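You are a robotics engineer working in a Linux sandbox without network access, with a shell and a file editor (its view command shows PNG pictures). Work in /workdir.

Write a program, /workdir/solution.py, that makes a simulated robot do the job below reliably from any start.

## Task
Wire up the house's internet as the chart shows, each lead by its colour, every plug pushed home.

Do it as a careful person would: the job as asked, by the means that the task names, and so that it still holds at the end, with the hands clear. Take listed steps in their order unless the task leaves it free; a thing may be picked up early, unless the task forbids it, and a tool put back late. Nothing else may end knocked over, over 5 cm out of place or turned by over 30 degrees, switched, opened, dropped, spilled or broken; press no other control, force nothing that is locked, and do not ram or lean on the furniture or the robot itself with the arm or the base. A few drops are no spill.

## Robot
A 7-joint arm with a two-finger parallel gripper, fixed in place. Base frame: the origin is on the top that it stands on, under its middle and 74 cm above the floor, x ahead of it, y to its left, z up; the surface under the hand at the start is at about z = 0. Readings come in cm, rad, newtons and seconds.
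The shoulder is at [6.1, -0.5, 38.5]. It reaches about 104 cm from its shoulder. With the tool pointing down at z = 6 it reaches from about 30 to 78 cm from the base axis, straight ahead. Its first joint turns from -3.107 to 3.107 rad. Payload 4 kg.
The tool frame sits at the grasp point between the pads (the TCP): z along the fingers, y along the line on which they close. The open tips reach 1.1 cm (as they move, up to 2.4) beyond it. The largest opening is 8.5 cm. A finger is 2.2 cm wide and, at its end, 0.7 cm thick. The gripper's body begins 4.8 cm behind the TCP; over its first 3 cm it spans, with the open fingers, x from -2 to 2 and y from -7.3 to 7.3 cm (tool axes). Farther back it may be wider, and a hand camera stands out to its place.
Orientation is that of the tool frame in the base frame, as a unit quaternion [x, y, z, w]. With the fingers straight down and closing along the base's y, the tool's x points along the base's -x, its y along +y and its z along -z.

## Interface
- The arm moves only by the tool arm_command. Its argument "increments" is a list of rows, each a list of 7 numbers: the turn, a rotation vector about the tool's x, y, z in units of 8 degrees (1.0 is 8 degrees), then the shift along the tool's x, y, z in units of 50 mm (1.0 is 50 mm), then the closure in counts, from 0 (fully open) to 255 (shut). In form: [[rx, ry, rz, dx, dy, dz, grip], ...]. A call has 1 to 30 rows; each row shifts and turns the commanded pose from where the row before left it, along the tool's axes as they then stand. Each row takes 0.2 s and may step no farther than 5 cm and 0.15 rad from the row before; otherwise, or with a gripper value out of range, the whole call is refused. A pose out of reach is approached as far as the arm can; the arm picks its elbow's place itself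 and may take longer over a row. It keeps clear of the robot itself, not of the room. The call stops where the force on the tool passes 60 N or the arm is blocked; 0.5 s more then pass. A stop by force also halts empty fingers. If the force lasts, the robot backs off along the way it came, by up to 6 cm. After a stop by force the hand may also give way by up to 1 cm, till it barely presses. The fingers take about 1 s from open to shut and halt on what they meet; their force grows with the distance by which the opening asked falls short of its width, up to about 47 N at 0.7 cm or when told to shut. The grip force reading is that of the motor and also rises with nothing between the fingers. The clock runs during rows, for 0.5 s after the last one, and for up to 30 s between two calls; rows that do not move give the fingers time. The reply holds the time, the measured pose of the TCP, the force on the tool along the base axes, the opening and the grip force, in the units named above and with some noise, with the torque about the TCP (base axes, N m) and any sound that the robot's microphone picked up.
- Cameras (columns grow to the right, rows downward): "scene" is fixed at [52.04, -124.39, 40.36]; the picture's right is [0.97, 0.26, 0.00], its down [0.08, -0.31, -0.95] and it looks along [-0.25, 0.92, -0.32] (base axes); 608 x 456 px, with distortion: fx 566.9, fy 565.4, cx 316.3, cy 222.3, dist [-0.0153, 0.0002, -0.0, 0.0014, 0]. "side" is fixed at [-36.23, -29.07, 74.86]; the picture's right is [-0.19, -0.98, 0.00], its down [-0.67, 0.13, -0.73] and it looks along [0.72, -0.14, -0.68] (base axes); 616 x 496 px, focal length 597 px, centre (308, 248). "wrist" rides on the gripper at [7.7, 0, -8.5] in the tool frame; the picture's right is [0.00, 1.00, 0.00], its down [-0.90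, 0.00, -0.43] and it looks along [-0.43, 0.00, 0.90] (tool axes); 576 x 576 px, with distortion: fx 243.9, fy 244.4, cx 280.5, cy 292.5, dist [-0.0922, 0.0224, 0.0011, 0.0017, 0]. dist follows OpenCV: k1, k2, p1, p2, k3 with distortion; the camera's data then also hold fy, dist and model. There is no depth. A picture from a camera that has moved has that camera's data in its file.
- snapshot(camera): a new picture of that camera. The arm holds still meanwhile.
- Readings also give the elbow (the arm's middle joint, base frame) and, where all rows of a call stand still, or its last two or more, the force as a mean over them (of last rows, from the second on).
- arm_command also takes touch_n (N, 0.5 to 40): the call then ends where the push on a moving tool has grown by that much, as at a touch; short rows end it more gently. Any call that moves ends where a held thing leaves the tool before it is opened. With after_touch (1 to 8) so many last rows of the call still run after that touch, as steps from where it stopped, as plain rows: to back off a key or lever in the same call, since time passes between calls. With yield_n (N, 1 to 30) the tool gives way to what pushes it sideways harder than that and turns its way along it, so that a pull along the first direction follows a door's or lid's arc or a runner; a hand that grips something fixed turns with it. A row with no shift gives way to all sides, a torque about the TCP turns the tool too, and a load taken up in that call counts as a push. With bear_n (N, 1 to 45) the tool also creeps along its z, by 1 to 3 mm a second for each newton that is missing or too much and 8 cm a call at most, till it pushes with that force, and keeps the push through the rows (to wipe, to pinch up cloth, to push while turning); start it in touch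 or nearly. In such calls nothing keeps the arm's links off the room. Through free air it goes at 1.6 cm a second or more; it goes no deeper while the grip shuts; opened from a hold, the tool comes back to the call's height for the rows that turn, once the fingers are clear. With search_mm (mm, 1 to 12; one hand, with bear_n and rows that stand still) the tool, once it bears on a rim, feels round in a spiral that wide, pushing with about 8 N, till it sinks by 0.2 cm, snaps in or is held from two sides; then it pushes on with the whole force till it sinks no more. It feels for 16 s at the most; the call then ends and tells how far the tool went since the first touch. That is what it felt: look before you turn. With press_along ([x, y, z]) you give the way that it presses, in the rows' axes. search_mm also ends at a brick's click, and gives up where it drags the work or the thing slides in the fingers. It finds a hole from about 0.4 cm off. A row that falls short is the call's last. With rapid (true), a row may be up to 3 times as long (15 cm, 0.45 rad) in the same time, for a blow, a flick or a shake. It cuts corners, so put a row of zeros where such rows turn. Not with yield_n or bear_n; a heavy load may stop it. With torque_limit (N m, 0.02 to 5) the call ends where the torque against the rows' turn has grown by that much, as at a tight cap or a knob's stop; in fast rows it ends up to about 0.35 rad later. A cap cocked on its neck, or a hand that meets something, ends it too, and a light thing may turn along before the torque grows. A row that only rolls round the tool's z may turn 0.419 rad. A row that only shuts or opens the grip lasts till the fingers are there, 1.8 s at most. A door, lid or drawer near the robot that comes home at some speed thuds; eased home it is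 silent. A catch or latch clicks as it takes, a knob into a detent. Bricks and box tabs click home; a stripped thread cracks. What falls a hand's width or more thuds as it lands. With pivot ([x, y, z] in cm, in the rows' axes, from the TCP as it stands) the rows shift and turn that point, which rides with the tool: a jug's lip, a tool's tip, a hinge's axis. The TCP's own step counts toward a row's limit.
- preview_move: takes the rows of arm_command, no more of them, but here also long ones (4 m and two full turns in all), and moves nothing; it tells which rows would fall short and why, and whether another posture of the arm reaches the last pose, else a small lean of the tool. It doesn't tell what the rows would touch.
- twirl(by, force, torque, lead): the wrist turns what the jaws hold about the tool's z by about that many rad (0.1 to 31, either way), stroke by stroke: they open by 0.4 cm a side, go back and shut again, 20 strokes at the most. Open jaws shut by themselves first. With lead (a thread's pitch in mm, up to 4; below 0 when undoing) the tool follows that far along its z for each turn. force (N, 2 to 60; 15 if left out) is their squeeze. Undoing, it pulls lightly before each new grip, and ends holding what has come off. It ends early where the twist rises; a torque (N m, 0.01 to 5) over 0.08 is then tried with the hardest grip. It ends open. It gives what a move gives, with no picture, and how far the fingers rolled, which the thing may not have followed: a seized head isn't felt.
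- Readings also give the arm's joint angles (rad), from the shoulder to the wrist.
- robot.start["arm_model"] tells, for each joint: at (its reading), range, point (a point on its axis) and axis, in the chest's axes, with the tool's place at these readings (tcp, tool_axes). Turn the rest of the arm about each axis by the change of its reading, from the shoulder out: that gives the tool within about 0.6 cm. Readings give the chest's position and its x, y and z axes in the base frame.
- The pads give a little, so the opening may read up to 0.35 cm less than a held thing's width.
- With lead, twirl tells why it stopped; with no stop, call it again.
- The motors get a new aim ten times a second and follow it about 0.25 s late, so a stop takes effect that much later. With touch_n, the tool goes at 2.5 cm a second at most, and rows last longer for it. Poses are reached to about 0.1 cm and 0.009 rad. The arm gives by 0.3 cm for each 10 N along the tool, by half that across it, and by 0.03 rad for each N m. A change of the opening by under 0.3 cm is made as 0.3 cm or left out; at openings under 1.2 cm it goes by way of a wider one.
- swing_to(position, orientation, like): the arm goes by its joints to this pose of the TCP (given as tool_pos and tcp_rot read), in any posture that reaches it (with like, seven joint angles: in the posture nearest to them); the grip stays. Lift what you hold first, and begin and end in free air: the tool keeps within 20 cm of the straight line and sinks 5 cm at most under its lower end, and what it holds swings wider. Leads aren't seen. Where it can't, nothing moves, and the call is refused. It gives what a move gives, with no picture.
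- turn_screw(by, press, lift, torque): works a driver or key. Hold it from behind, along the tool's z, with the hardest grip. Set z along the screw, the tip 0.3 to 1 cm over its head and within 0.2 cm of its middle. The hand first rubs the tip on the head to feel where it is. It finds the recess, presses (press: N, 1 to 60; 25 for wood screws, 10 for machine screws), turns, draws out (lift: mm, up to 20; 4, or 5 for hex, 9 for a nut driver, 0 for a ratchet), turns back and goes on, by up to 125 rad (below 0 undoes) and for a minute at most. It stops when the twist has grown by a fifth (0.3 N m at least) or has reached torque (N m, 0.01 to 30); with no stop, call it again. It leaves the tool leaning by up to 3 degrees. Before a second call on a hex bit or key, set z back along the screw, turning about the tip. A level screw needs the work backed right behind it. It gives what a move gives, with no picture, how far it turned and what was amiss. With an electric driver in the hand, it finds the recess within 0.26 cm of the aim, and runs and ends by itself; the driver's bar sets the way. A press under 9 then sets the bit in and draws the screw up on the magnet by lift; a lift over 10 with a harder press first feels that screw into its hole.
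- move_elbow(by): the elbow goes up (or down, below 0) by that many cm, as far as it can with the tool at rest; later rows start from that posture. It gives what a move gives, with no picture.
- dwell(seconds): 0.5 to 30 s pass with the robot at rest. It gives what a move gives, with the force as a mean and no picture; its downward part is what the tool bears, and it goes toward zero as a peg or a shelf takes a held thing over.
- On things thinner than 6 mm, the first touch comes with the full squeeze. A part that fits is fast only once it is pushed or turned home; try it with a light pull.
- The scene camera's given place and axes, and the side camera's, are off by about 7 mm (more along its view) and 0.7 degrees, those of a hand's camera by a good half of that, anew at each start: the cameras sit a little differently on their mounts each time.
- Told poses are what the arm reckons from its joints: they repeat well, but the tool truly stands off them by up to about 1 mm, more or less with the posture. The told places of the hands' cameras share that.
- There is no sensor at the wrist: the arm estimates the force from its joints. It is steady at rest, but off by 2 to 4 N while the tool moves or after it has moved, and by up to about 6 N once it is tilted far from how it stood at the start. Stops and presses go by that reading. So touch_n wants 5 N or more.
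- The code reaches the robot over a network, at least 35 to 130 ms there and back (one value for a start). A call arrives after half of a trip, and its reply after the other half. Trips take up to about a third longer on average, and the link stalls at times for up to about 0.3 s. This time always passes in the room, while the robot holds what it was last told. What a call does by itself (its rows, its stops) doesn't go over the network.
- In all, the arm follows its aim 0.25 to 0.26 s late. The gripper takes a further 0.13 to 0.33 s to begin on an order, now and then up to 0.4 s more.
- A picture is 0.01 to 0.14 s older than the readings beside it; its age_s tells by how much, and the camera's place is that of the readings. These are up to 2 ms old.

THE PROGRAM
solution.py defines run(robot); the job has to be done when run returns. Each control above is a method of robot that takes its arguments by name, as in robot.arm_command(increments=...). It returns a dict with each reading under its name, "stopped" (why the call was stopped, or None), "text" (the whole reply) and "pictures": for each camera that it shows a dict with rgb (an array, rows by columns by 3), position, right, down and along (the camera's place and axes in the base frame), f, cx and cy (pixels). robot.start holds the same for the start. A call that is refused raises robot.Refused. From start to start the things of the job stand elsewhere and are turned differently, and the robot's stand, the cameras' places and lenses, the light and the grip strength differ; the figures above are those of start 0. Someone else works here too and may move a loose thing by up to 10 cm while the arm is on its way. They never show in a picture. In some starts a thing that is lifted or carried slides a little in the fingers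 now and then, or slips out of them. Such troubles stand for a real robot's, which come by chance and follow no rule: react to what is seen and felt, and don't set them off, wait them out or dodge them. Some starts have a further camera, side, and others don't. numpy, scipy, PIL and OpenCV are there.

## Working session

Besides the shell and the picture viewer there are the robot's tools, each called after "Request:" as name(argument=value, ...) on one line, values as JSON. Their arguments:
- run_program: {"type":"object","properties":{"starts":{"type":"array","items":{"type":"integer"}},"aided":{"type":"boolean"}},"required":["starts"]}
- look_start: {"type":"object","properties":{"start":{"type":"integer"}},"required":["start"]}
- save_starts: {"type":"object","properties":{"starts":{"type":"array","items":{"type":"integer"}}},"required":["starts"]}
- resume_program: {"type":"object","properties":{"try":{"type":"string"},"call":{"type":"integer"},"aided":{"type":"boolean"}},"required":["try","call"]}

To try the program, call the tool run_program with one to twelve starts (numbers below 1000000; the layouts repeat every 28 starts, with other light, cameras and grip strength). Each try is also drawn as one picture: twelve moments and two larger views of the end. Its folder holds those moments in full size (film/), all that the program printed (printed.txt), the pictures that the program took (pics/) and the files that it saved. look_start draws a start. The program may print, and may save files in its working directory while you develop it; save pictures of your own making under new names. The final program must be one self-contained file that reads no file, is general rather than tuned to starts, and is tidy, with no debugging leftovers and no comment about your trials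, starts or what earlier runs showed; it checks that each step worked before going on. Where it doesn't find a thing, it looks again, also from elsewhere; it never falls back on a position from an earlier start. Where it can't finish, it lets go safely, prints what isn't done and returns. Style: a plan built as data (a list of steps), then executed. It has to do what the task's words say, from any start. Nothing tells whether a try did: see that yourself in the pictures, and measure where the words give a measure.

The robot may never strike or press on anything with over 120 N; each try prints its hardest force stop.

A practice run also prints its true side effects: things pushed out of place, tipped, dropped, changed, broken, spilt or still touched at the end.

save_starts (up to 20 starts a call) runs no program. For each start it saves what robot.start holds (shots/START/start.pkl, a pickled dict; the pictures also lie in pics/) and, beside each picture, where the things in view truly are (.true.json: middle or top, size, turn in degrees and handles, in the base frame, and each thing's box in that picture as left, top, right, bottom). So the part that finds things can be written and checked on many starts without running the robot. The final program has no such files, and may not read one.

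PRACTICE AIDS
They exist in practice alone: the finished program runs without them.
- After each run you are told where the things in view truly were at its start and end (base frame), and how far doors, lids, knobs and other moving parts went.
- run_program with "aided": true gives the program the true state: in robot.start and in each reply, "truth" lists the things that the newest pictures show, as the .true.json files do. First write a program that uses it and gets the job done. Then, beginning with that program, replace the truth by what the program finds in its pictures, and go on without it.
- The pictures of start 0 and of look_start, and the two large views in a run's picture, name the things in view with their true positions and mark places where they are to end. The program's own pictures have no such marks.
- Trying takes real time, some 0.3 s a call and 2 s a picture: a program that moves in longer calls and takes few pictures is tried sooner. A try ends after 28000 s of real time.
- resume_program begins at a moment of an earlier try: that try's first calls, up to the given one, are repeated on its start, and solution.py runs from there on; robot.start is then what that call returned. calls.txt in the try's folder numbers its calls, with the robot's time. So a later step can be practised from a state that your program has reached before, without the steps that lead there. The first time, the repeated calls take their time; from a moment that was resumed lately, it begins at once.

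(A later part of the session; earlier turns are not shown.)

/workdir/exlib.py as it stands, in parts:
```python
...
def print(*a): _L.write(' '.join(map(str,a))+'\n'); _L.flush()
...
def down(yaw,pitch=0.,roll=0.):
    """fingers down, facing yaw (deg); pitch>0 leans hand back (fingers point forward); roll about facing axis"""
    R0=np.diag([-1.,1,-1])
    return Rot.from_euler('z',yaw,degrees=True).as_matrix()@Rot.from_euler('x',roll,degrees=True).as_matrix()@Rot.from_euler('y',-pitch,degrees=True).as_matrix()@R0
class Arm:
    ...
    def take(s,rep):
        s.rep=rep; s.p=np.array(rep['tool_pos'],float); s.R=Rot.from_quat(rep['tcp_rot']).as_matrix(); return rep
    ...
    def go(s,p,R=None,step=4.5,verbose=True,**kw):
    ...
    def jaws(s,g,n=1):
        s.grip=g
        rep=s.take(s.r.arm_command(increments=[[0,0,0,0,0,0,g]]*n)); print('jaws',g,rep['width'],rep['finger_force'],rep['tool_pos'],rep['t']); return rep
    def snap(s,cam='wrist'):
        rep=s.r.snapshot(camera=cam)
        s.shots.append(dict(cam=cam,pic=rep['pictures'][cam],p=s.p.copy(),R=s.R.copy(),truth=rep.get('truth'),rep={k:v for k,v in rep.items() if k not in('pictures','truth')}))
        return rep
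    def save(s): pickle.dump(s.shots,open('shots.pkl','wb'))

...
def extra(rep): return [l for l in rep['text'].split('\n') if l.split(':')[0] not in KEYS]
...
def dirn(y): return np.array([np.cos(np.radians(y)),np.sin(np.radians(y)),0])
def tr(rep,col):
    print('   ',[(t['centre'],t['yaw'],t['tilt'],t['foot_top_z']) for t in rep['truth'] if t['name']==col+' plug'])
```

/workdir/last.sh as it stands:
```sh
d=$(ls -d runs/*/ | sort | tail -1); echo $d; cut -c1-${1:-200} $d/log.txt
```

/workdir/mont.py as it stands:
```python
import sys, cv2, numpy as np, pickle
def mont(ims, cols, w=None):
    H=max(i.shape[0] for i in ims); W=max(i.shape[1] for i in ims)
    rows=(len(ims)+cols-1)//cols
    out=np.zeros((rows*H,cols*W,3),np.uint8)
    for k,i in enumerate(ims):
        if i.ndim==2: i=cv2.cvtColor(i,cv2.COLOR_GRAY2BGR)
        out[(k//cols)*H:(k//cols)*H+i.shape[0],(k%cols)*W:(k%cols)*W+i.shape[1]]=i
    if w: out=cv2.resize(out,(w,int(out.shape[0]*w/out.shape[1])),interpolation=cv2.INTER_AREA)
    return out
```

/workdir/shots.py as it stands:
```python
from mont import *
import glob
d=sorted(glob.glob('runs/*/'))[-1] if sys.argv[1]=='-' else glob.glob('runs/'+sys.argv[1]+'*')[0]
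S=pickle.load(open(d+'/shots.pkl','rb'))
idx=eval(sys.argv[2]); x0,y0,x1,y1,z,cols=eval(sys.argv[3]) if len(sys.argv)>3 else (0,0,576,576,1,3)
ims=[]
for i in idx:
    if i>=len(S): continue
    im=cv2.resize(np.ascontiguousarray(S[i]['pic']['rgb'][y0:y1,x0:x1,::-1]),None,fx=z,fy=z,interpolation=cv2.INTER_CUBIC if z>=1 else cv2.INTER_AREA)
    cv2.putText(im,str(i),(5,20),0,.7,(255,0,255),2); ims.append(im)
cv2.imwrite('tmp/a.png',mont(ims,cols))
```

View /workdir/tmp/a.png

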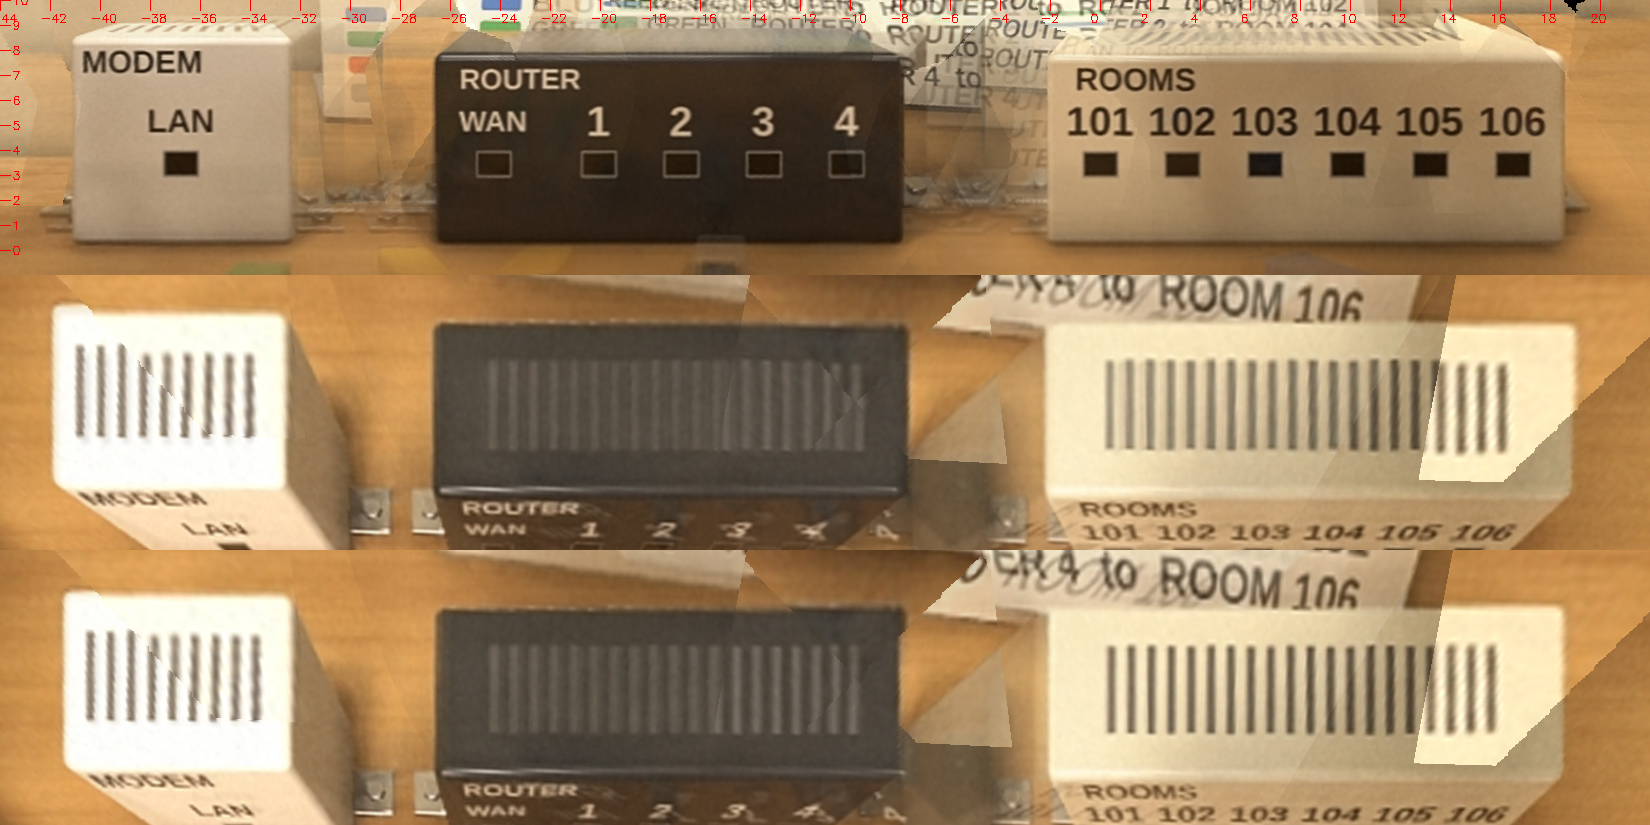

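```bash
cd /workdir; mkdir -p src; cat > src/p1_base.py <<'EOF'
"""Wire modem, router and room panel with five coloured leads, as the chart shows.

Lengths are in cm, angles in degrees unless a name says otherwise, and all places are in
the robot's base frame.  A frame is a 3 x 3 matrix whose columns are its axes.
"""
from dataclasses import dataclass, field

import cv2
import numpy as np
from scipy import ndimage
from scipy.optimize import least_squares
from scipy.spatial.transform import Rotation

UP = np.array([0.0, 0.0, 1.0])

# ------------------------------------------------------------------ the equipment

SOCKET_Z = 3.45
SOCKET_PITCH = 3.3
BOX_DEPTH = 6.7


@dataclass(frozen=True)
class Box:
    """A device.  Places on its front are measured from its middle, to the right."""
    place: float        # of its middle along the row
    width: float
    height: float
    dark: bool
    sockets: dict       # label: place
    title: tuple        # text, place, height above the table


BOXES = {
    "modem": Box(-19.5, 8.8, 8.6, False, {"LAN": -0.05}, ("MODEM", -1.6, 7.5)),
    "router": Box(0.0, 18.7, 7.9, True,
                  {"WAN": -7.0, **{str(i + 1): -2.8 + SOCKET_PITCH * i for i in range(4)}},
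                  ("ROUTER", -5.9, 6.8)),
    "rooms": Box(25.5, 20.6, 7.9, False,
                 {str(101 + i): -8.25 + SOCKET_PITCH * i for i in range(6)},
                 ("ROOMS", -6.8, 6.8)),
}


class Trouble(Exception):
    """A step did not work out."""


# ------------------------------------------------------------------ geometry

def unit(v):
    return v / np.linalg.norm(v, axis=-1, keepdims=True)


def heading(yaw):
    return np.array([np.cos(np.radians(yaw)), np.sin(np.radians(yaw)), 0.0])


def yaw_of(v):
    return float(np.degrees(np.arctan2(v[1], v[0])))


def wrap(angle):
    return (angle + 180.0) % 360.0 - 180.0


def turn(axis, angle):
    return Rotation.from_rotvec(np.radians(angle) * np.asarray(axis, float)).as_matrix()


def angle_between(frame_a, frame_b):
    return float(np.degrees(Rotation.from_matrix(frame_a.T @ frame_b).magnitude()))


def level_frame(yaw):
    """Axes forward, left and up."""
    return turn(UP, yaw)


def hand_frame(yaw, pitch=0.0, roll=0.0):
    """Fingers down, camera at the rear; pitch leans the hand back, roll to the right."""
    return (level_frame(yaw) @ turn([1, 0, 0], roll) @ turn([0, 1, 0], -pitch)
            @ np.diag([-1.0, 1.0, -1.0]))


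class View:
    """A picture together with its camera."""

    def __init__(self, picture, on_hand=False):
        self.rgb = np.asarray(picture["rgb"], np.uint8)
        self.on_hand = on_hand
        self.told_place = np.array(picture["position"], float)
        axes = np.array([picture["right"], picture["down"], picture["along"]], float).T
        self.told_axes = Rotation.from_matrix(axes).as_matrix()
        self.focal = np.array([picture["f"], picture.get("fy", picture["f"])], float)
        self.centre = np.array([picture["cx"], picture["cy"]], float)
        self.dist = np.array(picture.get("dist", np.zeros(5)), float)
        self.remount(np.zeros(6))

    def remount(self, error):
        """Correct the camera by a shift and a rotation vector in its own axes."""
        self.place = self.told_place + self.told_axes @ error[:3]
        self.axes = self.told_axes @ Rotation.from_rotvec(error[3:]).as_matrix()
        return self

    def project(self, points):
        local = (np.asarray(points, float) - self.place) @ self.axes
        depth = np.maximum(local[..., 2], 1e-3)
        x, y = np.clip(local[..., 0] / depth, -3, 3), np.clip(local[..., 1] / depth, -3, 3)
        k1, k2, p1, p2, k3 = self.dist
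        r = x * x + y * y
        gain = 1 + r * (k1 + r * (k2 + r * k3))
        bent = np.stack([x * gain + 2 * p1 * x * y + p2 * (r + 2 * x * x),
                         y * gain + 2 * p2 * x * y + p1 * (r + 2 * y * y)], -1)
        return bent * self.focal + self.centre

    def rays(self, pixels):
        pixels = np.asarray(pixels, float)
        flat = ((pixels - self.centre) / self.focal).reshape(-1, 1, 2)
        flat = cv2.undistortPointsIter(flat, np.eye(3), self.dist, None, None, (3, 30, 1e-9))
        local = np.c_[flat.reshape(-1, 2), np.ones(len(flat))]
        return unit(local @ self.axes.T).reshape(pixels.shape[:-1] + (3,))

    def on_level(self, pixels, z):
        """Where the rays through these pixels reach the height z."""
        rays = self.rays(pixels)
        return self.place + rays * ((z - self.place[2]) / rays[..., 2])[..., None]

    def sample(self, image, points, outside=0.0):
        """What an image of this view holds at a grid of points."""
        pixels = self.project(points).astype(np.float32)
        return cv2.remap(image, pixels[..., 0], pixels[..., 1], cv2.INTER_LINEAR,
                         borderMode=cv2.BORDER_CONSTANT, borderValue=(outside,) * 3)


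def plane_grid(origin, across, down, columns, rows):
    """Points origin + column * across + row * down, by rows and columns."""
    return origin + np.asarray(columns)[None, :, None] * across + np.asarray(rows)[:, None, None] * down


def peak(score):
    """The highest value of a map and its column and row, to a fraction of a cell."""
    _, best, _, (x, y) = cv2.minMaxLoc(score)

    def refined(line, i):
        if not 0 < i < len(line) - 1:
            return float(i)
        bend = line[i - 1] - 2 * line[i] + line[i + 1]
        return i + (0.5 * (line[i - 1] - line[i + 1]) / bend if bend < 0 else 0.0)

    return best, refined(score[y], x), refined(score[:, x], y)


EOF
cat > src/p2_row.py <<'EOF'
# ------------------------------------------------------------------ finding the devices

@dataclass
class Front:
    """Where a device stands: the foot of its front's middle, and the way a plug goes in."""
    box: Box
    foot: np.ndarray
    yaw: float
    match: float = 0.0

    @property
    def inward(self):
        return heading(self.yaw)

    @property
    def right(self):
        return heading(self.yaw - 90)

    def socket(self, label):
        return self.foot + self.box.sockets[label] * self.right + SOCKET_Z * UP


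def front_drawing(box, cell):
    """The lettering and the sockets on a device's front, in cells of this size."""
    fine = 0.025
    sheet = np.zeros((round((box.height - 1.0) / fine), round((box.width - 0.6) / fine)), np.float32)

    def stamp(shape, place, z, width, height):
        w, h = round(width / fine), round(height / fine)
        x = round(sheet.shape[1] / 2 + (place - width / 2) / fine)
        y = round((box.height - 0.4 - z - height / 2) / fine)
        sheet[y:y + h, x:x + w] = cv2.resize(shape, (w, h), interpolation=cv2.INTER_AREA)

    def lettering(text):
        page = np.zeros((120, 100 * len(text)), np.uint8)
        cv2.putText(page, text, (10, 100), cv2.FONT_HERSHEY_SIMPLEX, 3, 1, 12)
        x, y, w, h = cv2.boundingRect(page)
        return page[y:y + h, x:x + w].astype(np.float32)

    stamp(lettering(box.title[0]), box.title[1], box.title[2], 4.7, 0.85)
    for label, place in box.sockets.items():
        stamp(lettering(label), place, 5.12, 0.87 * len(label), 1.2 if label.isdigit() else 0.88)
        opening = np.ones((42, 58), np.float32)
        if box.dark:
            opening[3:-3, 3:-3] = -0.1
            stamp(0.5 * opening, place, SOCKET_Z, 1.46, 1.06)
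        else:
            stamp(opening, place, SOCKET_Z, 1.35, 0.97)
    sheet = cv2.resize(sheet, None, fx=fine / cell, fy=fine / cell, interpolation=cv2.INTER_AREA)
    return cv2.GaussianBlur(sheet if box.dark else -sheet, (0, 0), 0.9)


def match_front(view, guess, reach, swing, cell):
    """The place near a guess at which the device's front best fits the picture."""
    box = guess.box
    drawing = front_drawing(box, cell)
    grey = view.rgb.astype(np.float32).mean(2)
    slack = round(reach / cell)
    columns = (np.arange(drawing.shape[1] + 2 * slack) - (drawing.shape[1] - 1) / 2 - slack) * cell
    rows = (np.arange(drawing.shape[0]) + 0.5) * cell

    def local_detail(image):
        return image - cv2.GaussianBlur(image, (0, 0), 1.0 / cell)

    drawing = local_detail(drawing)
    best = Front(box, guess.foot, guess.yaw, -1.0)
    for yaw in guess.yaw + np.linspace(-swing, swing, 5 if swing else 1):
        for depth in np.arange(-reach, reach + 1e-6, 1.5 * cell):
            trial = Front(box, guess.foot + depth * guess.inward, yaw)
            if (trial.foot - view.place) @ trial.inward < 3:
                continue
            grid = plane_grid(trial.foot + (box.height - 0.4) * UP, trial.right, -UP, columns, rows)
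            seen = local_detail(view.sample(grey, grid, float(grey.mean())))
            trial.match, x, _ = peak(cv2.matchTemplate(seen, drawing, cv2.TM_CCOEFF_NORMED))
            if trial.match > best.match:
                trial.foot = trial.foot + (x - slack) * cell * trial.right
                best = trial
    return best


def row_guesses(view, count=4):
    """Places where a dark box stands between two pale ones: (foot, yaw) of the router."""
    size = 260
    cells = np.arange(size) - size / 2
    rgb = cv2.GaussianBlur(view.rgb.astype(np.float32), (0, 0), 1.5)
    red, blue = rgb[..., 0] / np.median(rgb[..., 0]), rgb[..., 2] / np.median(rgb[..., 2])
    dark = np.clip((0.85 - red) / 0.35, 0, 1)
    pale = np.clip((blue - 0.8) / 0.6, 0, 1) * np.clip((rgb[..., 2] / (rgb[..., 0] + 1) - 0.3) / 0.3, 0, 1)

    def footprint(image):
        levels = [view.sample(image, plane_grid(z * UP, heading(0), heading(90), cells, cells))
                  for z in (1.5, 4.0, 6.5)]
        return np.min(levels, axis=0)

    dark, pale = footprint(dark), footprint(pale)
    found = []
    for yaw in range(0, 360, 4):
        grid = (plane_grid(0, heading(yaw - 90), heading(yaw), cells, cells) + size / 2).astype(np.float32)
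        score = 1.0
        for box in BOXES.values():
            fill = cv2.remap(dark if box.dark else pale, grid[..., 0], grid[..., 1], cv2.INTER_LINEAR)
            fill = cv2.blur(fill, (round(box.width) - 2, 5))
            score = score * (0.05 + np.roll(fill, -round(box.place), axis=1))
        best, x, y = peak(score)
        middle = (x - size / 2) * heading(yaw - 90) + (y - size / 2) * heading(yaw)
        found.append((best, middle - BOX_DEPTH / 2 * heading(yaw), float(yaw)))
    kept = []
    for _, foot, yaw in sorted(found, key=lambda item: -item[0]):
        if all(abs(wrap(yaw - other)) > 7 or np.linalg.norm(foot - place) > 6 for place, other in kept):
            kept.append((foot, yaw))
    return kept[:count]


def row_at(foot, yaw):
    return {name: Front(box, foot + box.place * heading(yaw - 90), yaw) for name, box in BOXES.items()}


def find_row(view):
    """The three devices as one picture shows them, and how well they fit it."""
    best, best_match = None, -1.0
    for foot, yaw in row_guesses(view):
        row = {name: match_front(view, front, 5.0, 6.0, 0.2) for name, front in row_at(foot, yaw).items()}
        match = np.mean([front.match for front in row.values()])
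        if match > best_match:
            best, best_match = row, match
    return best, best_match


EOF
cat > t_row.py <<'EOF'
import pickle,time
exec(open('src/p1_base.py').read()+open('src/p2_row.py').read())
out={}
for s in range(32):
    d=pickle.load(open(f'shots/{s}/start.pkl','rb'))
    for c in ('scene','side'):
        t=time.time(); v=View(d['pictures'][c]); row,m=find_row(v)
        M=row['modem'].socket('LAN');P=row['rooms'].socket('106'); yaw=yaw_of(row['rooms'].foot-row['modem'].foot)+90
        u=heading(yaw-90);n=heading(yaw);J=np.array([6,0,0]); 
        out[s,c]=(row['router'].foot,yaw,m)
        print(s,c[:2],' '.join('%.2f'%f.match for f in row.values()),'yaw %.1f'%yaw,'len %.1f'%np.linalg.norm(M-P),'R u %.1f n %.1f'%((row['router'].foot-M)@u,(row['router'].foot-M)@n),'M u %.1f P6 u %.1f n %.1f'%((M-J)@u,(P-J)@u,(P-J)@n),end=' | ' if c=='scene' else '\n')
print(time.time()-t)
pickle.dump(out,open('tmp/rows.pkl','wb'))
EOF
python3 t_row.py
```

```text
0 sc 0.27 0.19 0.13 yaw 115.5 len 47.7 R u 15.8 n -2.5 M u 10.1 P6 u 57.8 n 71.8 | 0 si 0.84 0.81 0.75 yaw 45.2 len 53.4 R u 19.3 n -0.0 M u 20.9 P6 u 74.3 n 3.3
1 sc 0.42 0.21 0.16 yaw -38.4 len 55.0 R u 20.4 n 1.1 M u -83.5 P6 u -28.4 n 70.8 | 1 si 0.29 0.21 0.19 yaw 61.8 len 59.7 R u 20.8 n 3.7 M u -88.1 P6 u -28.4 n 82.5
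2 sc 0.32 0.21 0.22 yaw 33.2 len 48.1 R u 14.8 n 4.2 M u -65.3 P6 u -17.2 n 69.2 | 2 si 0.67 0.70 0.85 yaw 45.2 len 53.5 R u 19.3 n -0.1 M u 31.0 P6 u 84.6 n 3.9
3 sc 0.85 0.79 0.85 yaw 44.7 len 52.0 R u 18.9 n 0.1 M u 28.7 P6 u 80.8 n -8.6 | 3 si 0.81 0.75 0.62 yaw 45.2 len 53.1 R u 19.2 n -0.1 M u 30.1 P6 u 83.2 n -6.7
4 sc 0.31 0.13 0.15 yaw 192.8 len 50.7 R u 18.5 n -5.3 M u 39.1 P6 u 89.8 n 56.1 | 4 si 0.56 0.73 0.91 yaw 90.0 len 53.2 R u 19.3 n -0.0 M u 18.3 P6 u 71.5 n -7.6Traceback (most recent call last):
  File "/workdir/t_row.py", line 8, in <module>
    M=row['modem'].socket('LAN');P=row['rooms'].socket('106'); yaw=yaw_of(row['rooms'].foot-row['modem'].foot)+90
      ~~~^^^^^^^^^
TypeError: 'NoneType' object is not subscriptable
```

```bash
cd /workdir; cat > t_row.py <<'EOF'
import pickle,time,sys
exec(open('src/p1_base.py').read()+open('src/p2_row.py').read())
out={}
for s in range(28):
    d=pickle.load(open(f'shots/{s}/start.pkl','rb'))
    for c in ('side',):
        t=time.time(); v=View(d['pictures'][c]); row,m=find_row(v)
        if row is None: print(s,None); continue
        M=row['modem'].socket('LAN');P=row['rooms'].socket('106'); yaw=yaw_of(row['rooms'].foot-row['modem'].foot)+90
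        u=heading(yaw-90);n=heading(yaw);J=np.array([6,0,0]); 
        out[s]=(row['router'].foot,yaw,m)
        print(s,c[:2],' '.join('%.2f'%f.match for f in row.values()),'yaw %.1f'%yaw,'len %.1f'%np.linalg.norm(M-P),'R u %.1f n %.1f'%((row['router'].foot-M)@u,(row['router'].foot-M)@n),'M u %.1f P6 u %.1f n %.1f'%((M-J)@u,(P-J)@u,(P-J)@n))
print(time.time()-t)
pickle.dump(out,open('tmp/rows.pkl','wb'))
EOF
python3 t_row.py
```

```text
0 si 0.84 0.81 0.75 yaw 45.2 len 53.4 R u 19.3 n -0.0 M u 20.9 P6 u 74.3 n 3.3
1 si 0.29 0.21 0.19 yaw 61.8 len 59.7 R u 20.8 n 3.7 M u -88.1 P6 u -28.4 n 82.5
2 si 0.67 0.70 0.85 yaw 45.2 len 53.5 R u 19.3 n -0.1 M u 31.0 P6 u 84.6 n 3.9
3 si 0.81 0.75 0.62 yaw 45.2 len 53.1 R u 19.2 n -0.1 M u 30.1 P6 u 83.2 n -6.7
4 si 0.56 0.73 0.91 yaw 90.0 len 53.2 R u 19.3 n -0.0 M u 18.3 P6 u 71.5 n -7.6
5 si 0.71 0.61 0.76 yaw 44.5 len 52.6 R u 19.1 n -0.1 M u 25.6 P6 u 78.2 n -1.6
6 si 0.72 0.76 0.85 yaw 45.1 len 53.2 R u 19.2 n -0.1 M u 20.0 P6 u 73.1 n -6.4
7 si 0.84 0.77 0.79 yaw 45.3 len 53.5 R u 19.5 n 0.0 M u 19.7 P6 u 73.1 n -1.9
8 si 0.75 0.75 0.83 yaw 44.7 len 53.2 R u 19.4 n 0.0 M u 20.0 P6 u 73.2 n -6.3
9 si 0.71 0.77 0.74 yaw 89.7 len 53.3 R u 19.2 n 0.2 M u 13.9 P6 u 67.2 n -1.1
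10 si 0.76 0.71 0.70 yaw 44.8 len 52.9 R u 19.3 n 0.0 M u 25.3 P6 u 78.2 n -6.2
11 si 0.21 0.28 0.18 yaw 209.2 len 51.3 R u 16.9 n 6.5 M u 14.3 P6 u 65.6 n 6.4
12 si 0.63 0.73 0.66 yaw 90.1 len 53.1 R u 19.3 n 0.1 M u 13.4 P6 u 66.6 n -6.8
13 si 0.69 0.77 0.83 yaw 90.1 len 53.2 R u 19.3 n 0.1 M u 14.0 P6 u 67.2 n -1.6
14 si 0.78 0.68 0.57 yaw 45.2 len 56.9 R u 19.6 n 0.2 M u 20.6 P6 u 77.5 n -5.4
15 si 0.70 0.65 0.73 yaw 135.2 len 53.3 R u 19.3 n -0.0 M u 15.5 P6 u 68.8 n -12.3
16 si 0.23 0.23 0.21 yaw 155.1 len 58.0 R u 21.8 n 4.3 M u 23.7 P6 u 81.8 n 26.9
17 si 0.58 0.74 0.76 yaw 45.2 len 53.5 R u 19.7 n -0.1 M u 24.4 P6 u 77.9 n -1.6
18 si 0.26 0.23 0.20 yaw 169.2 len 51.5 R u 17.4 n 7.9 M u 35.4 P6 u 86.9 n 13.0
19 None
20 si 0.75 0.85 0.76 yaw 90.8 len 53.9 R u 19.6 n 0.0 M u 19.0 P6 u 73.0 n -6.9
21 si 0.77 0.61 0.59 yaw 89.6 len 56.1 R u 19.3 n 0.0 M u 19.4 P6 u 75.6 n -6.7
22 si 0.78 0.70 0.79 yaw 45.0 len 52.9 R u 19.2 n -0.1 M u 23.9 P6 u 76.8 n -1.9
23 si 0.70 0.63 0.81 yaw 44.9 len 53.0 R u 19.1 n -0.2 M u 20.2 P6 u 73.2 n -6.9
24 si 0.80 0.80 0.75 yaw 45.1 len 53.2 R u 19.3 n -0.1 M u 19.5 P6 u 72.6 n 3.5
25 si 0.67 0.56 0.57 yaw 44.7 len 59.2 R u 18.7 n -0.2 M u 29.7 P6 u 88.9 n 3.9
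26 si 0.74 0.67 0.62 yaw 45.1 len 53.2 R u 19.3 n -0.1 M u 25.4 P6 u 78.5 n -0.6
27 si 0.73 0.78 0.77 yaw 44.8 len 52.9 R u 19.3 n 0.1 M u 24.7 P6 u 77.5 n -11.3
1.315563440322876
```

```bash
cd /workdir; cat > body.py <<'EOF'
def run(robot):
    a=Arm(robot)
    c=np.array([34.8,-29.9,0.7]); y=40; d=dirn(y)
    a.go(np.array([34.8,-29.9,35]),down(45))
    a.grip=170
    R=down(y,0)
    a.go(c+Z*6,R)
    # table touch with nearly shut fingers beside the plug
    side=np.array([d[1],-d[0],0])
    a.jaws(225); a.go(c+side*4+Z*2.6,R)
    for z in (2.5,2.4,2.3,2.2,2.1,2.0,1.9):
        rep=a.go(c*[1,1,0]+side*4+Z*z,R,verbose=False); print(z,rep['tool_pos'][2],rep['force'])
    a.go(c+side*4+Z*6,R); a.grip=170
    for back in (2.65,3.0,3.3,3.6,4.2):
        a.go(c-d*back+Z*4,R,verbose=False); a.go(c-d*back+Z*1.8,R,verbose=False); print('back',back); a.jaws(255); tr(a.snap(),'grey'); a.jaws(170); a.go(c-d*back+Z*4,R,verbose=False)
    for roll,back,depth,g0 in ((22,2.65,.22,200),(22,0,.02,165),(12,0,.3,165)):
        t=[t for t in a.snap()['truth'] if t['name']=='grey plug'][0]; c=np.array(t['centre']); y=t['yaw']+90; d=dirn(y)
        R=down(y,0,-roll); a.grip=g0
        p=c-d*back-R[:,2]*(2.35-depth)
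        print('roll',roll,back)
        a.go(p-R[:,2]*4,R); a.go(p,R,step=1); a.snap(); a.jaws(255); tr(a.snap(),'grey')
        a.go(p+Z*2.75,R); tr(a.snap(),'grey')
        a.take(robot.dwell(seconds=10)); print(a.rep['width']); tr(a.snap(),'grey')
        a.go(p+Z*.1,R); a.jaws(g0); a.go(p-R[:,2]*4,R)
    a.save()
EOF
cat exlib.py body.py > solution.py
```

```text
(no output)
```

Request:
run_program(starts=[0], aided=true)

```text
start 0: the program ran to its end; ended at 98 s after 81 calls; force stops 0; side effects: none; picture: runs/008_start0/film.png
truly, at the start (base frame, cm): yellow lead middle [18.8, -32.9, 0.4]; yellow plug middle [24.4, -21.6, 0.7], turned -43.0 degrees; yellow plug middle [30.0, -27.3, 0.7], turned -45.0 degrees; blue lead middle [41.8, -57.8, 0.4]; blue plug middle [41.3, -45.6, 0.7], turned -12.0 degrees; blue plug middle [49.2, -47.3, 0.7], turned -12.0 degrees; green lead middle [13.0, -29.9, 0.5]; green plug middle [20.3, -19.6, 0.7], turned -54.0 degrees; green plug middle [25.0, -26.1, 0.7], turned -53.0 degrees; red lead middle [45.7, -69.9, 0.4]; red plug middle [47.8, -57.5, 0.7], turned -28.0 degrees; red plug middle [54.9, -61.3, 0.7], turned -28.0 degrees; grey lead middle [28.3, -40.7, 0.4]; grey plug middle [34.8, -29.9, 0.7], turned -50.0 degrees; grey plug middle [40.0, -36.0, 0.7], turned -50.0 degrees; wiring chart middle [61.5, -17.1, 13.3], turned -52.0 degrees
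truly, at the end (base frame, cm): yellow lead middle [18.8, -32.9, 0.4]; yellow plug middle [24.4, -21.6, 0.7], turned -43.0 degrees; yellow plug middle [30.0, -27.3, 0.7], turned -45.0 degrees; blue lead middle [41.8, -57.8, 0.4]; blue plug middle [41.3, -45.6, 0.7], turned -12.0 degrees; blue plug middle [49.2, -47.3, 0.7], turned -12.0 degrees; green lead middle [13.0, -29.9, 0.5]; green plug middle [20.3, -19.6, 0.7], turned -54.0 degrees; green plug middle [25.0, -26.1, 0.7], turned -53.0 degrees; red lead middle [45.7, -69.9, 0.4]; red plug middle [47.8, -57.5, 0.7], turned -28.0 degrees; red plug middle [54.9, -61.3, 0.7], turned -28.0 degrees; grey lead middle [28.4, -40.7, 0.4]; grey plug middle [35.2, -30.0, 0.7], turned -50.0 degrees; grey plug middle [40.0, -36.0, 0.7], turned -50.0 degrees; wiring chart middle [61.5, -17.1, 13.3], turned -52.0 degrees
```

```bash
cd /workdir; sh last.sh 150 | sed 's/, (\[40.*//; s/stop None//; s/^go \[[^]]*\]//'; python3 shots.py - "[0,2,4,6,7,8,9,11,12,13,17,18]" "200,260,360,440,2.4,4"
```

```text
runs/008_start0/
 err [0.08 0.03 0.04] [-0.02 -0.26  0.08]  F [0.0, 2.2, -0.7] w 8.53 t 2.7 []
 err [0.04 0.06 0.02] [-0.22 -0.08  0.23]  F [0.9, 0.8, 1.1] w 2.85 t 4.7 []
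jaws 225 0.93 0.1 [34.86, -29.9, 6.72] 5.9
 err [ 0.07  0.03 -0.01] [-0.32 -0.12  0.12]  F [-1.0, 1.0, -0.4] w 0.93 t 7.0 []
2.5 2.52 [-1.0, -0.8, 0.0]
2.4 2.43 [-1.0, -0.6, 0.2]
2.3 2.43 [-1.4, 0.0, 2.6]
2.2 2.42 [-1.8, 0.5, 4.9]
2.1 2.42 [-2.3, 0.9, 7.0]
2.0 2.42 [-2.8, 1.3, 9.2]
1.9 2.42 [-3.1, 1.8, 11.4]
 err [0.02 0.06 0.02] [-0.07 -0.15  0.12]  F [-0.9, 1.2, 0.9] w 0.93 t 14.3 []
back 2.65
jaws 255 0.93 47.0 [32.8, -31.6, 2.5] 18.1
    [([34.9, -29.8, 0.7], -49.0, 90, [0.0, 1.4])
jaws 170 2.85 0.1 [32.8, -31.6, 2.5] 19.6
back 3.0
jaws 255 0.8 46.2 [32.5, -31.84, 2.54] 23.3
    [([34.8, -29.8, 0.7], -48.0, 90, [0.0, 1.4])
jaws 170 2.8 0.2 [32.5, -31.84, 2.54] 24.5
back 3.3
jaws 255 0.72 45.2 [32.26, -32.01, 2.54] 28.4
    [([34.9, -29.9, 0.7], -50.0, 90, [0.0, 1.4])
jaws 170 2.8 0.2 [32.26, -32.02, 2.53] 29.9
back 3.6
jaws 255 0.33 46.8 [32.04, -32.24, 2.48] 33.7
    [([34.9, -29.9, 0.7], -50.0, 90, [0.0, 1.4])
jaws 170 2.8 0.0 [32.04, -32.24, 2.48] 35.0
back 4.2
jaws 255 0.33 46.9 [31.61, -32.62, 2.54] 38.9
    [([34.9, -29.9, 0.7], -50.0, 90, [0.0, 1.4])
jaws 170 2.8 0.2 [31.61, -32.62, 2.53] 40.3
roll 22 2.65
 err [-0.    0.03 -0.  ] [-0.24  0.19 -0.04]  F [0.6, 0.3, -0.7] w 1.8 t 42.7 []
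 err [0.03 0.04 0.08] [ 0.06  0.03 -0.16]  F [1.1, 1.5, 3.9] w 1.85 t 44.0 []
jaws 255 0.93 46.6 [32.37, -30.94, 2.71] 45.5
    [([35.0, -29.9, 0.7], -49.0, 90, [0.0, 1.4])
 err [-0.03  0.01  0.02] [ 0.06  0.03 -0.16]  F [0.5, -0.3, -1.0] w 0.93 t 46.4 []
    [([34.9, -29.9, 3.4], -49.0, 90, [2.7, 4.1])
0.93
    [([34.9, -29.9, 3.4], -49.0, 90, [2.7, 4.2])
 err [ 0.02 -0.03  0.03] [ 0.06  0.03 -0.16]  F [0.3, 2.0, -1.0] w 0.93 t 57.9 []
jaws 200 1.88 0.1 [32.38, -31.01, 2.81] 59.0
 err [ 0.02 -0.02  0.03] [ 0.06  0.03 -0.16]  F [-0.5, 0.0, -1.0] w 1.88 t 60.0 []
roll 22 0
 err [0.04 0.02 0.  ] [ 0.06  0.03 -0.16]  F [-0.7, 0.9, -0.7] w 2.95 t 61.3 []
 err [-0.02  0.01  0.08] [ 0.06  0.03 -0.16]  F [-2.2, 1.4, 0.8] w 3.0 t 62.7 []
jaws 255 1.75 46.3 [34.48, -29.2, 2.97] 64.4
    [([35.0, -29.8, 0.8], -50.0, 90, [0.0, 1.5])
 err [-0.01  0.02  0.04] [ 0.06  0.03 -0.16]  F [-1.3, 1.1, -0.3] w 1.68 t 65.2 []
    [([35.0, -29.8, 3.4], -50.0, 90, [2.6, 4.2])
1.68
    [([35.0, -29.9, 3.4], -50.0, 90, [2.6, 4.2])
 err [ 0.04 -0.01  0.14] [ 0.06  0.03 -0.16]  F [0.2, 2.0, 2.6] w 1.68 t 76.7 []
jaws 165 3.05 0.0 [34.49, -29.2, 2.96] 78.1
 err [0.04 0.   0.06] [ 0.17  0.06 -0.17]  F [-0.1, 2.3, -1.7] w 3.05 t 78.9 []
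roll 12 0
 err [-0.04  0.03  0.  ] [ 0.02 -0.14  0.05]  F [-0.2, 2.2, -1.6] w 3.05 t 80.0 []
 err [0.06 0.02 0.01] [-0.16  0.02 -0.12]  F [-1.1, 1.3, -1.4] w 3.05 t 81.4 []
jaws 255 1.65 47.0 [34.91, -29.61, 2.9] 83.0
    [([35.2, -30.0, 0.8], -50.0, 90, [0.0, 1.6])
 err [0.02 0.02 0.  ] [-0.05  0.06 -0.12]  F [-1.2, 1.3, -1.0] w 1.65 t 83.9 []
    [([35.1, -30.0, 3.4], -50.0, 90, [2.6, 4.2])
1.65
    [([35.1, -30.0, 3.4], -50.0, 90, [2.6, 4.2])
 err [ 0.11 -0.01  0.09] [ 0.1  -0.01 -0.11]  F [0.5, 3.5, 2.2] w 1.65 t 95.4 []
jaws 165 3.0 0.1 [34.85, -29.55, 2.78] 96.8
 err [0.05 0.07 0.07] [ 0.13 -0.12 -0.1 ]  F [-0.7, 1.4, -1.1] w 3.0 t 97.6 []
```

View /workdir/tmp/a.png

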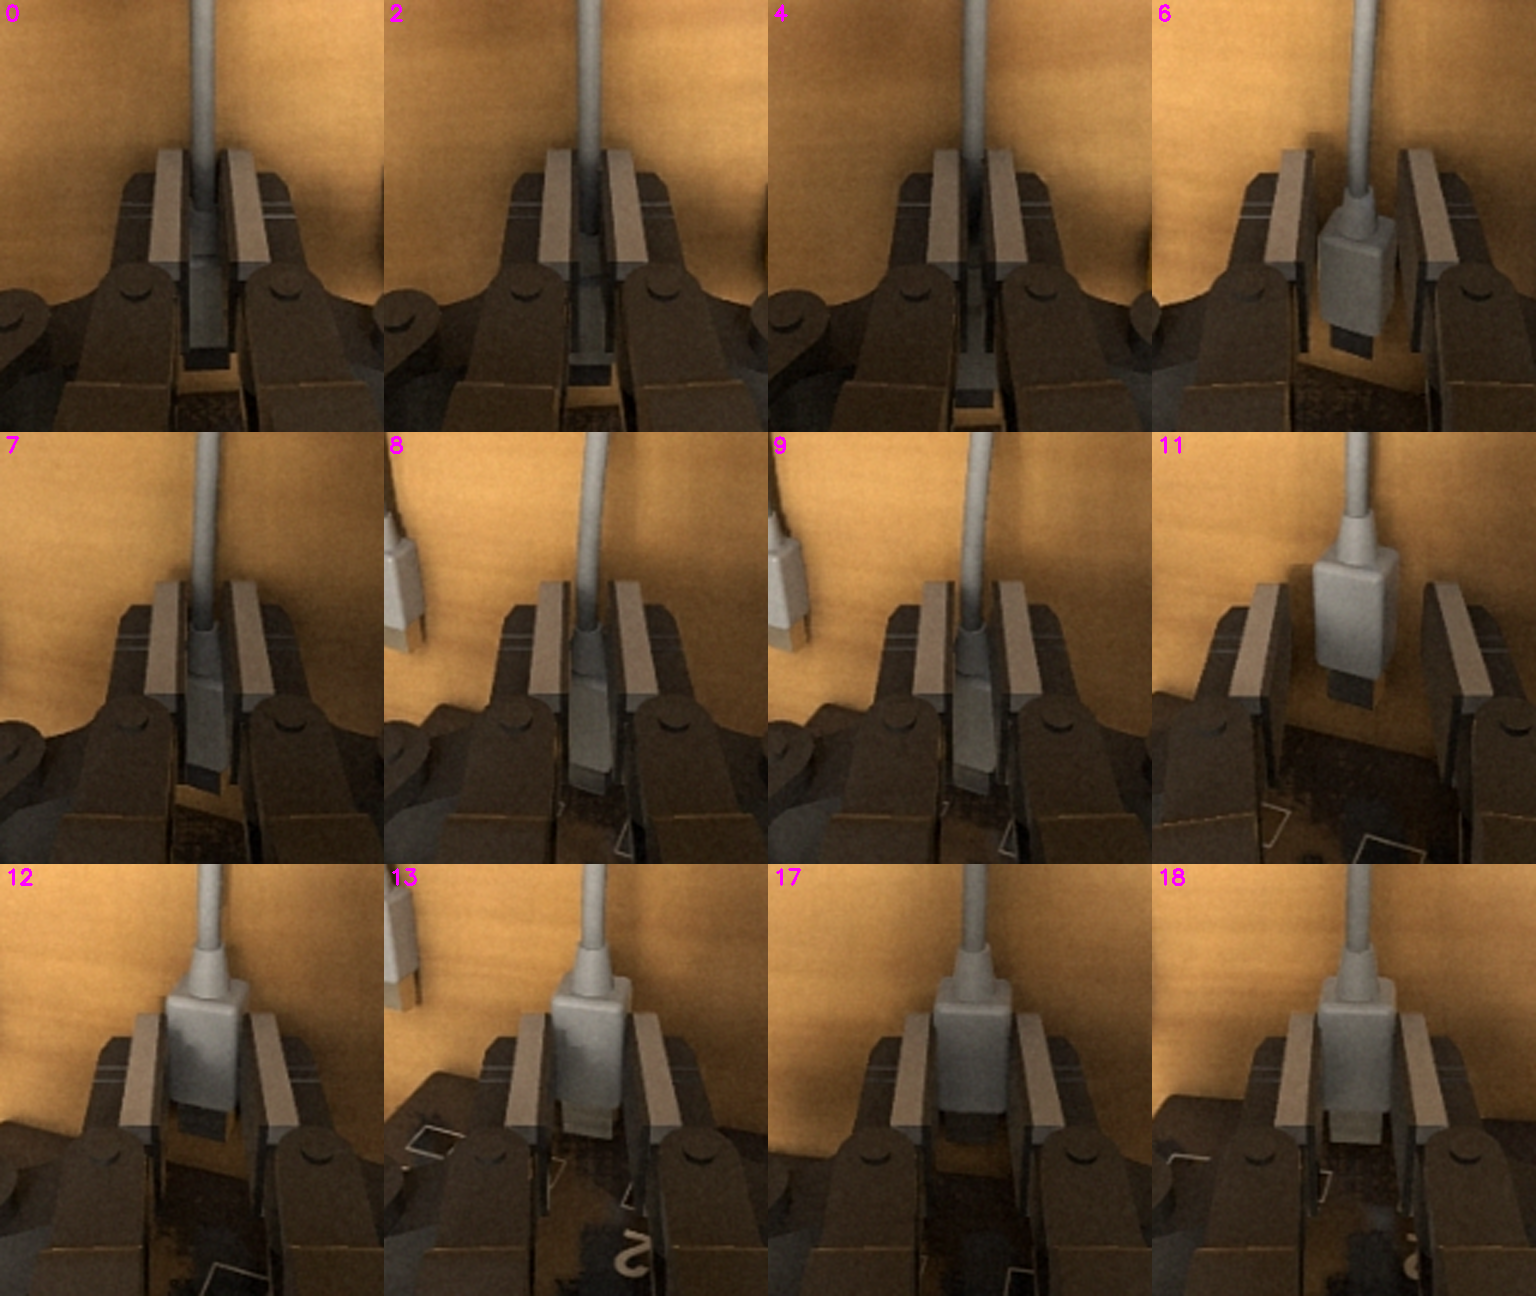

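```bash
cd /workdir; cat > body.py <<'EOF'
def run(robot):
    a=Arm(robot)
    n=dirn(45.); u=np.array([n[1],-n[0],0])
    P1=np.array([48.95,-37.66,3.47])
    def overview():
        a.grip=100
        a.go(a.cp*[1,1,0]+Z*14,verbose=False)
        a.go(P1-8*u-n*12+Z*27,down(45,0),verbose=False); return a.snap()['truth']
    a.go(np.array([34.8,-29.9,35]),down(45))
    T=overview()
    for col,su,roll in [('grey',16.5,15),('grey',-10.15,0),('blue',3.3,0),('blue',-20.05,0),('red',-13.45,0),('red',0,0),('green',9.9,12),('green',-16.75,0),('yellow',-24.28,0),('yellow',-36.8,0)]:
        S=P1+u*su
        ps=[t for t in T if t['name']==col+' plug' and t['centre'][2]<2.8]
        print(col,su,[(np.round([(t['centre']-P1)@u,(t['centre']-P1)@n,t['centre'][2]],1).tolist(),t['yaw']+45,t['tilt'],t['foot_top_z']) for t in ps])
        if not ps: continue
        t=min(ps,key=lambda t:np.linalg.norm(t['centre']-S)); c=np.array(t['centre']); y=t['yaw']+90; d=dirn(y)
        if roll:
            pit=0; G=np.array([-2.65,0,0])-down(0,0,-roll)[:,2]*(2.42-.27); g0=195
        else:
            pit=10; G=np.array([-.75,0,1.95]); g0=165
        R=down(y,pit,-roll); p=c+Rot.from_euler('z',y,degrees=True).apply(G); a.grip=g0
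        a.go(p+Z*12,R,verbose=False); a.go(p-R[:,2]*3,R,verbose=False); a.go(p,R,step=1); a.jaws(255)
        a.go(p+Z*6,R,step=2,verbose=False)
        R=down(45,pit,-roll); p=S-n*2.55+Rot.from_euler('z',45,degrees=True).apply(G)
        a.go(p-n*3+Z*3.5,R,step=2); a.go(p-n*1,R,step=1.5,verbose=False); a.go(p-n*.5,R,step=.5,verbose=False); a.snap()
        for k in (1.6,4.2):
            rep=a.go(p+n*k,step=.25,verbose=False); F=np.array(rep['force']); q=a.p-p
            print('   at',np.round([q@u,q@n,q[2]],2),'F',np.round([F@u,F@n,F[2]],1),rep['width'],extra(rep))
            if q@n<.35:
                a.go(p-n*.2,verbose=False)
                rep=a.take(robot.arm_command(increments=[[0,0,0,0,0,0,255]]*3,bear_n=30,search_mm=4,press_along=[float(x) for x in a.R.T@n])); F=np.array(rep['force']); q=a.p-p
                print('   search',np.round([q@u,q@n,q[2]],2),'F',np.round([F@u,F@n,F[2]],1),rep['width'],rep['stopped'],extra(rep)); a.cp=a.p.copy(); break
        a.go(a.p,verbose=False); a.jaws(g0+10); a.go(a.cp-R[:,2]*5,verbose=False)
        T=overview()
    a.save()
EOF
cat exlib.py body.py > solution.py
```

```text
(no output)
```

Request:
run_program(starts=[0], aided=true)

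```text
start 0: the program ran to its end; ended at 266 s after 177 calls; force stops 0; side effects: none; picture: runs/009_start0/film.png
truly, at the start (base frame, cm): yellow lead middle [18.8, -32.9, 0.4]; yellow plug middle [24.4, -21.6, 0.7], turned -43.0 degrees; yellow plug middle [30.0, -27.3, 0.7], turned -45.0 degrees; blue lead middle [41.8, -57.8, 0.4]; blue plug middle [41.3, -45.6, 0.7], turned -12.0 degrees; blue plug middle [49.2, -47.3, 0.7], turned -12.0 degrees; green lead middle [13.0, -29.9, 0.5]; green plug middle [20.3, -19.6, 0.7], turned -54.0 degrees; green plug middle [25.0, -26.1, 0.7], turned -53.0 degrees; red lead middle [45.7, -69.9, 0.4]; red plug middle [47.8, -57.5, 0.7], turned -28.0 degrees; red plug middle [54.9, -61.3, 0.7], turned -28.0 degrees; grey lead middle [28.3, -40.7, 0.4]; grey plug middle [34.8, -29.9, 0.7], turned -50.0 degrees; grey plug middle [40.0, -36.0, 0.7], turned -50.0 degrees; wiring chart middle [61.5, -17.1, 13.3], turned -52.0 degrees
truly, at the end (base frame, cm): yellow lead middle [18.2, -28.2, 0.7]; yellow plug middle [23.2, -15.6, 0.9], turned -41.0 degrees; yellow plug middle [31.2, -25.5, 0.7], turned -57.0 degrees; blue lead middle [36.8, -40.7, 1.8]; blue plug middle [33.9, -24.4, 3.4], turned -45.0 degrees; blue plug middle [50.4, -40.9, 3.4], turned -45.0 degrees; green lead middle [12.8, -29.7, 0.5]; green plug middle [20.3, -19.6, 0.7], turned -54.0 degrees; green plug middle [25.0, -26.1, 0.7], turned -56.0 degrees; red lead middle [33.8, -42.0, 1.8]; red plug middle [38.6, -29.1, 3.4], turned -44.0 degrees; red plug middle [47.1, -40.2, 0.9], turned -60.0 degrees; grey lead middle [42.3, -45.9, 2.1]; grey plug middle [40.9, -31.4, 3.4], turned -46.0 degrees; grey plug middle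 [59.7, -50.2, 3.4], turned -47.0 degrees; wiring chart middle [61.5, -17.1, 13.3], turned -52.0 degrees
```

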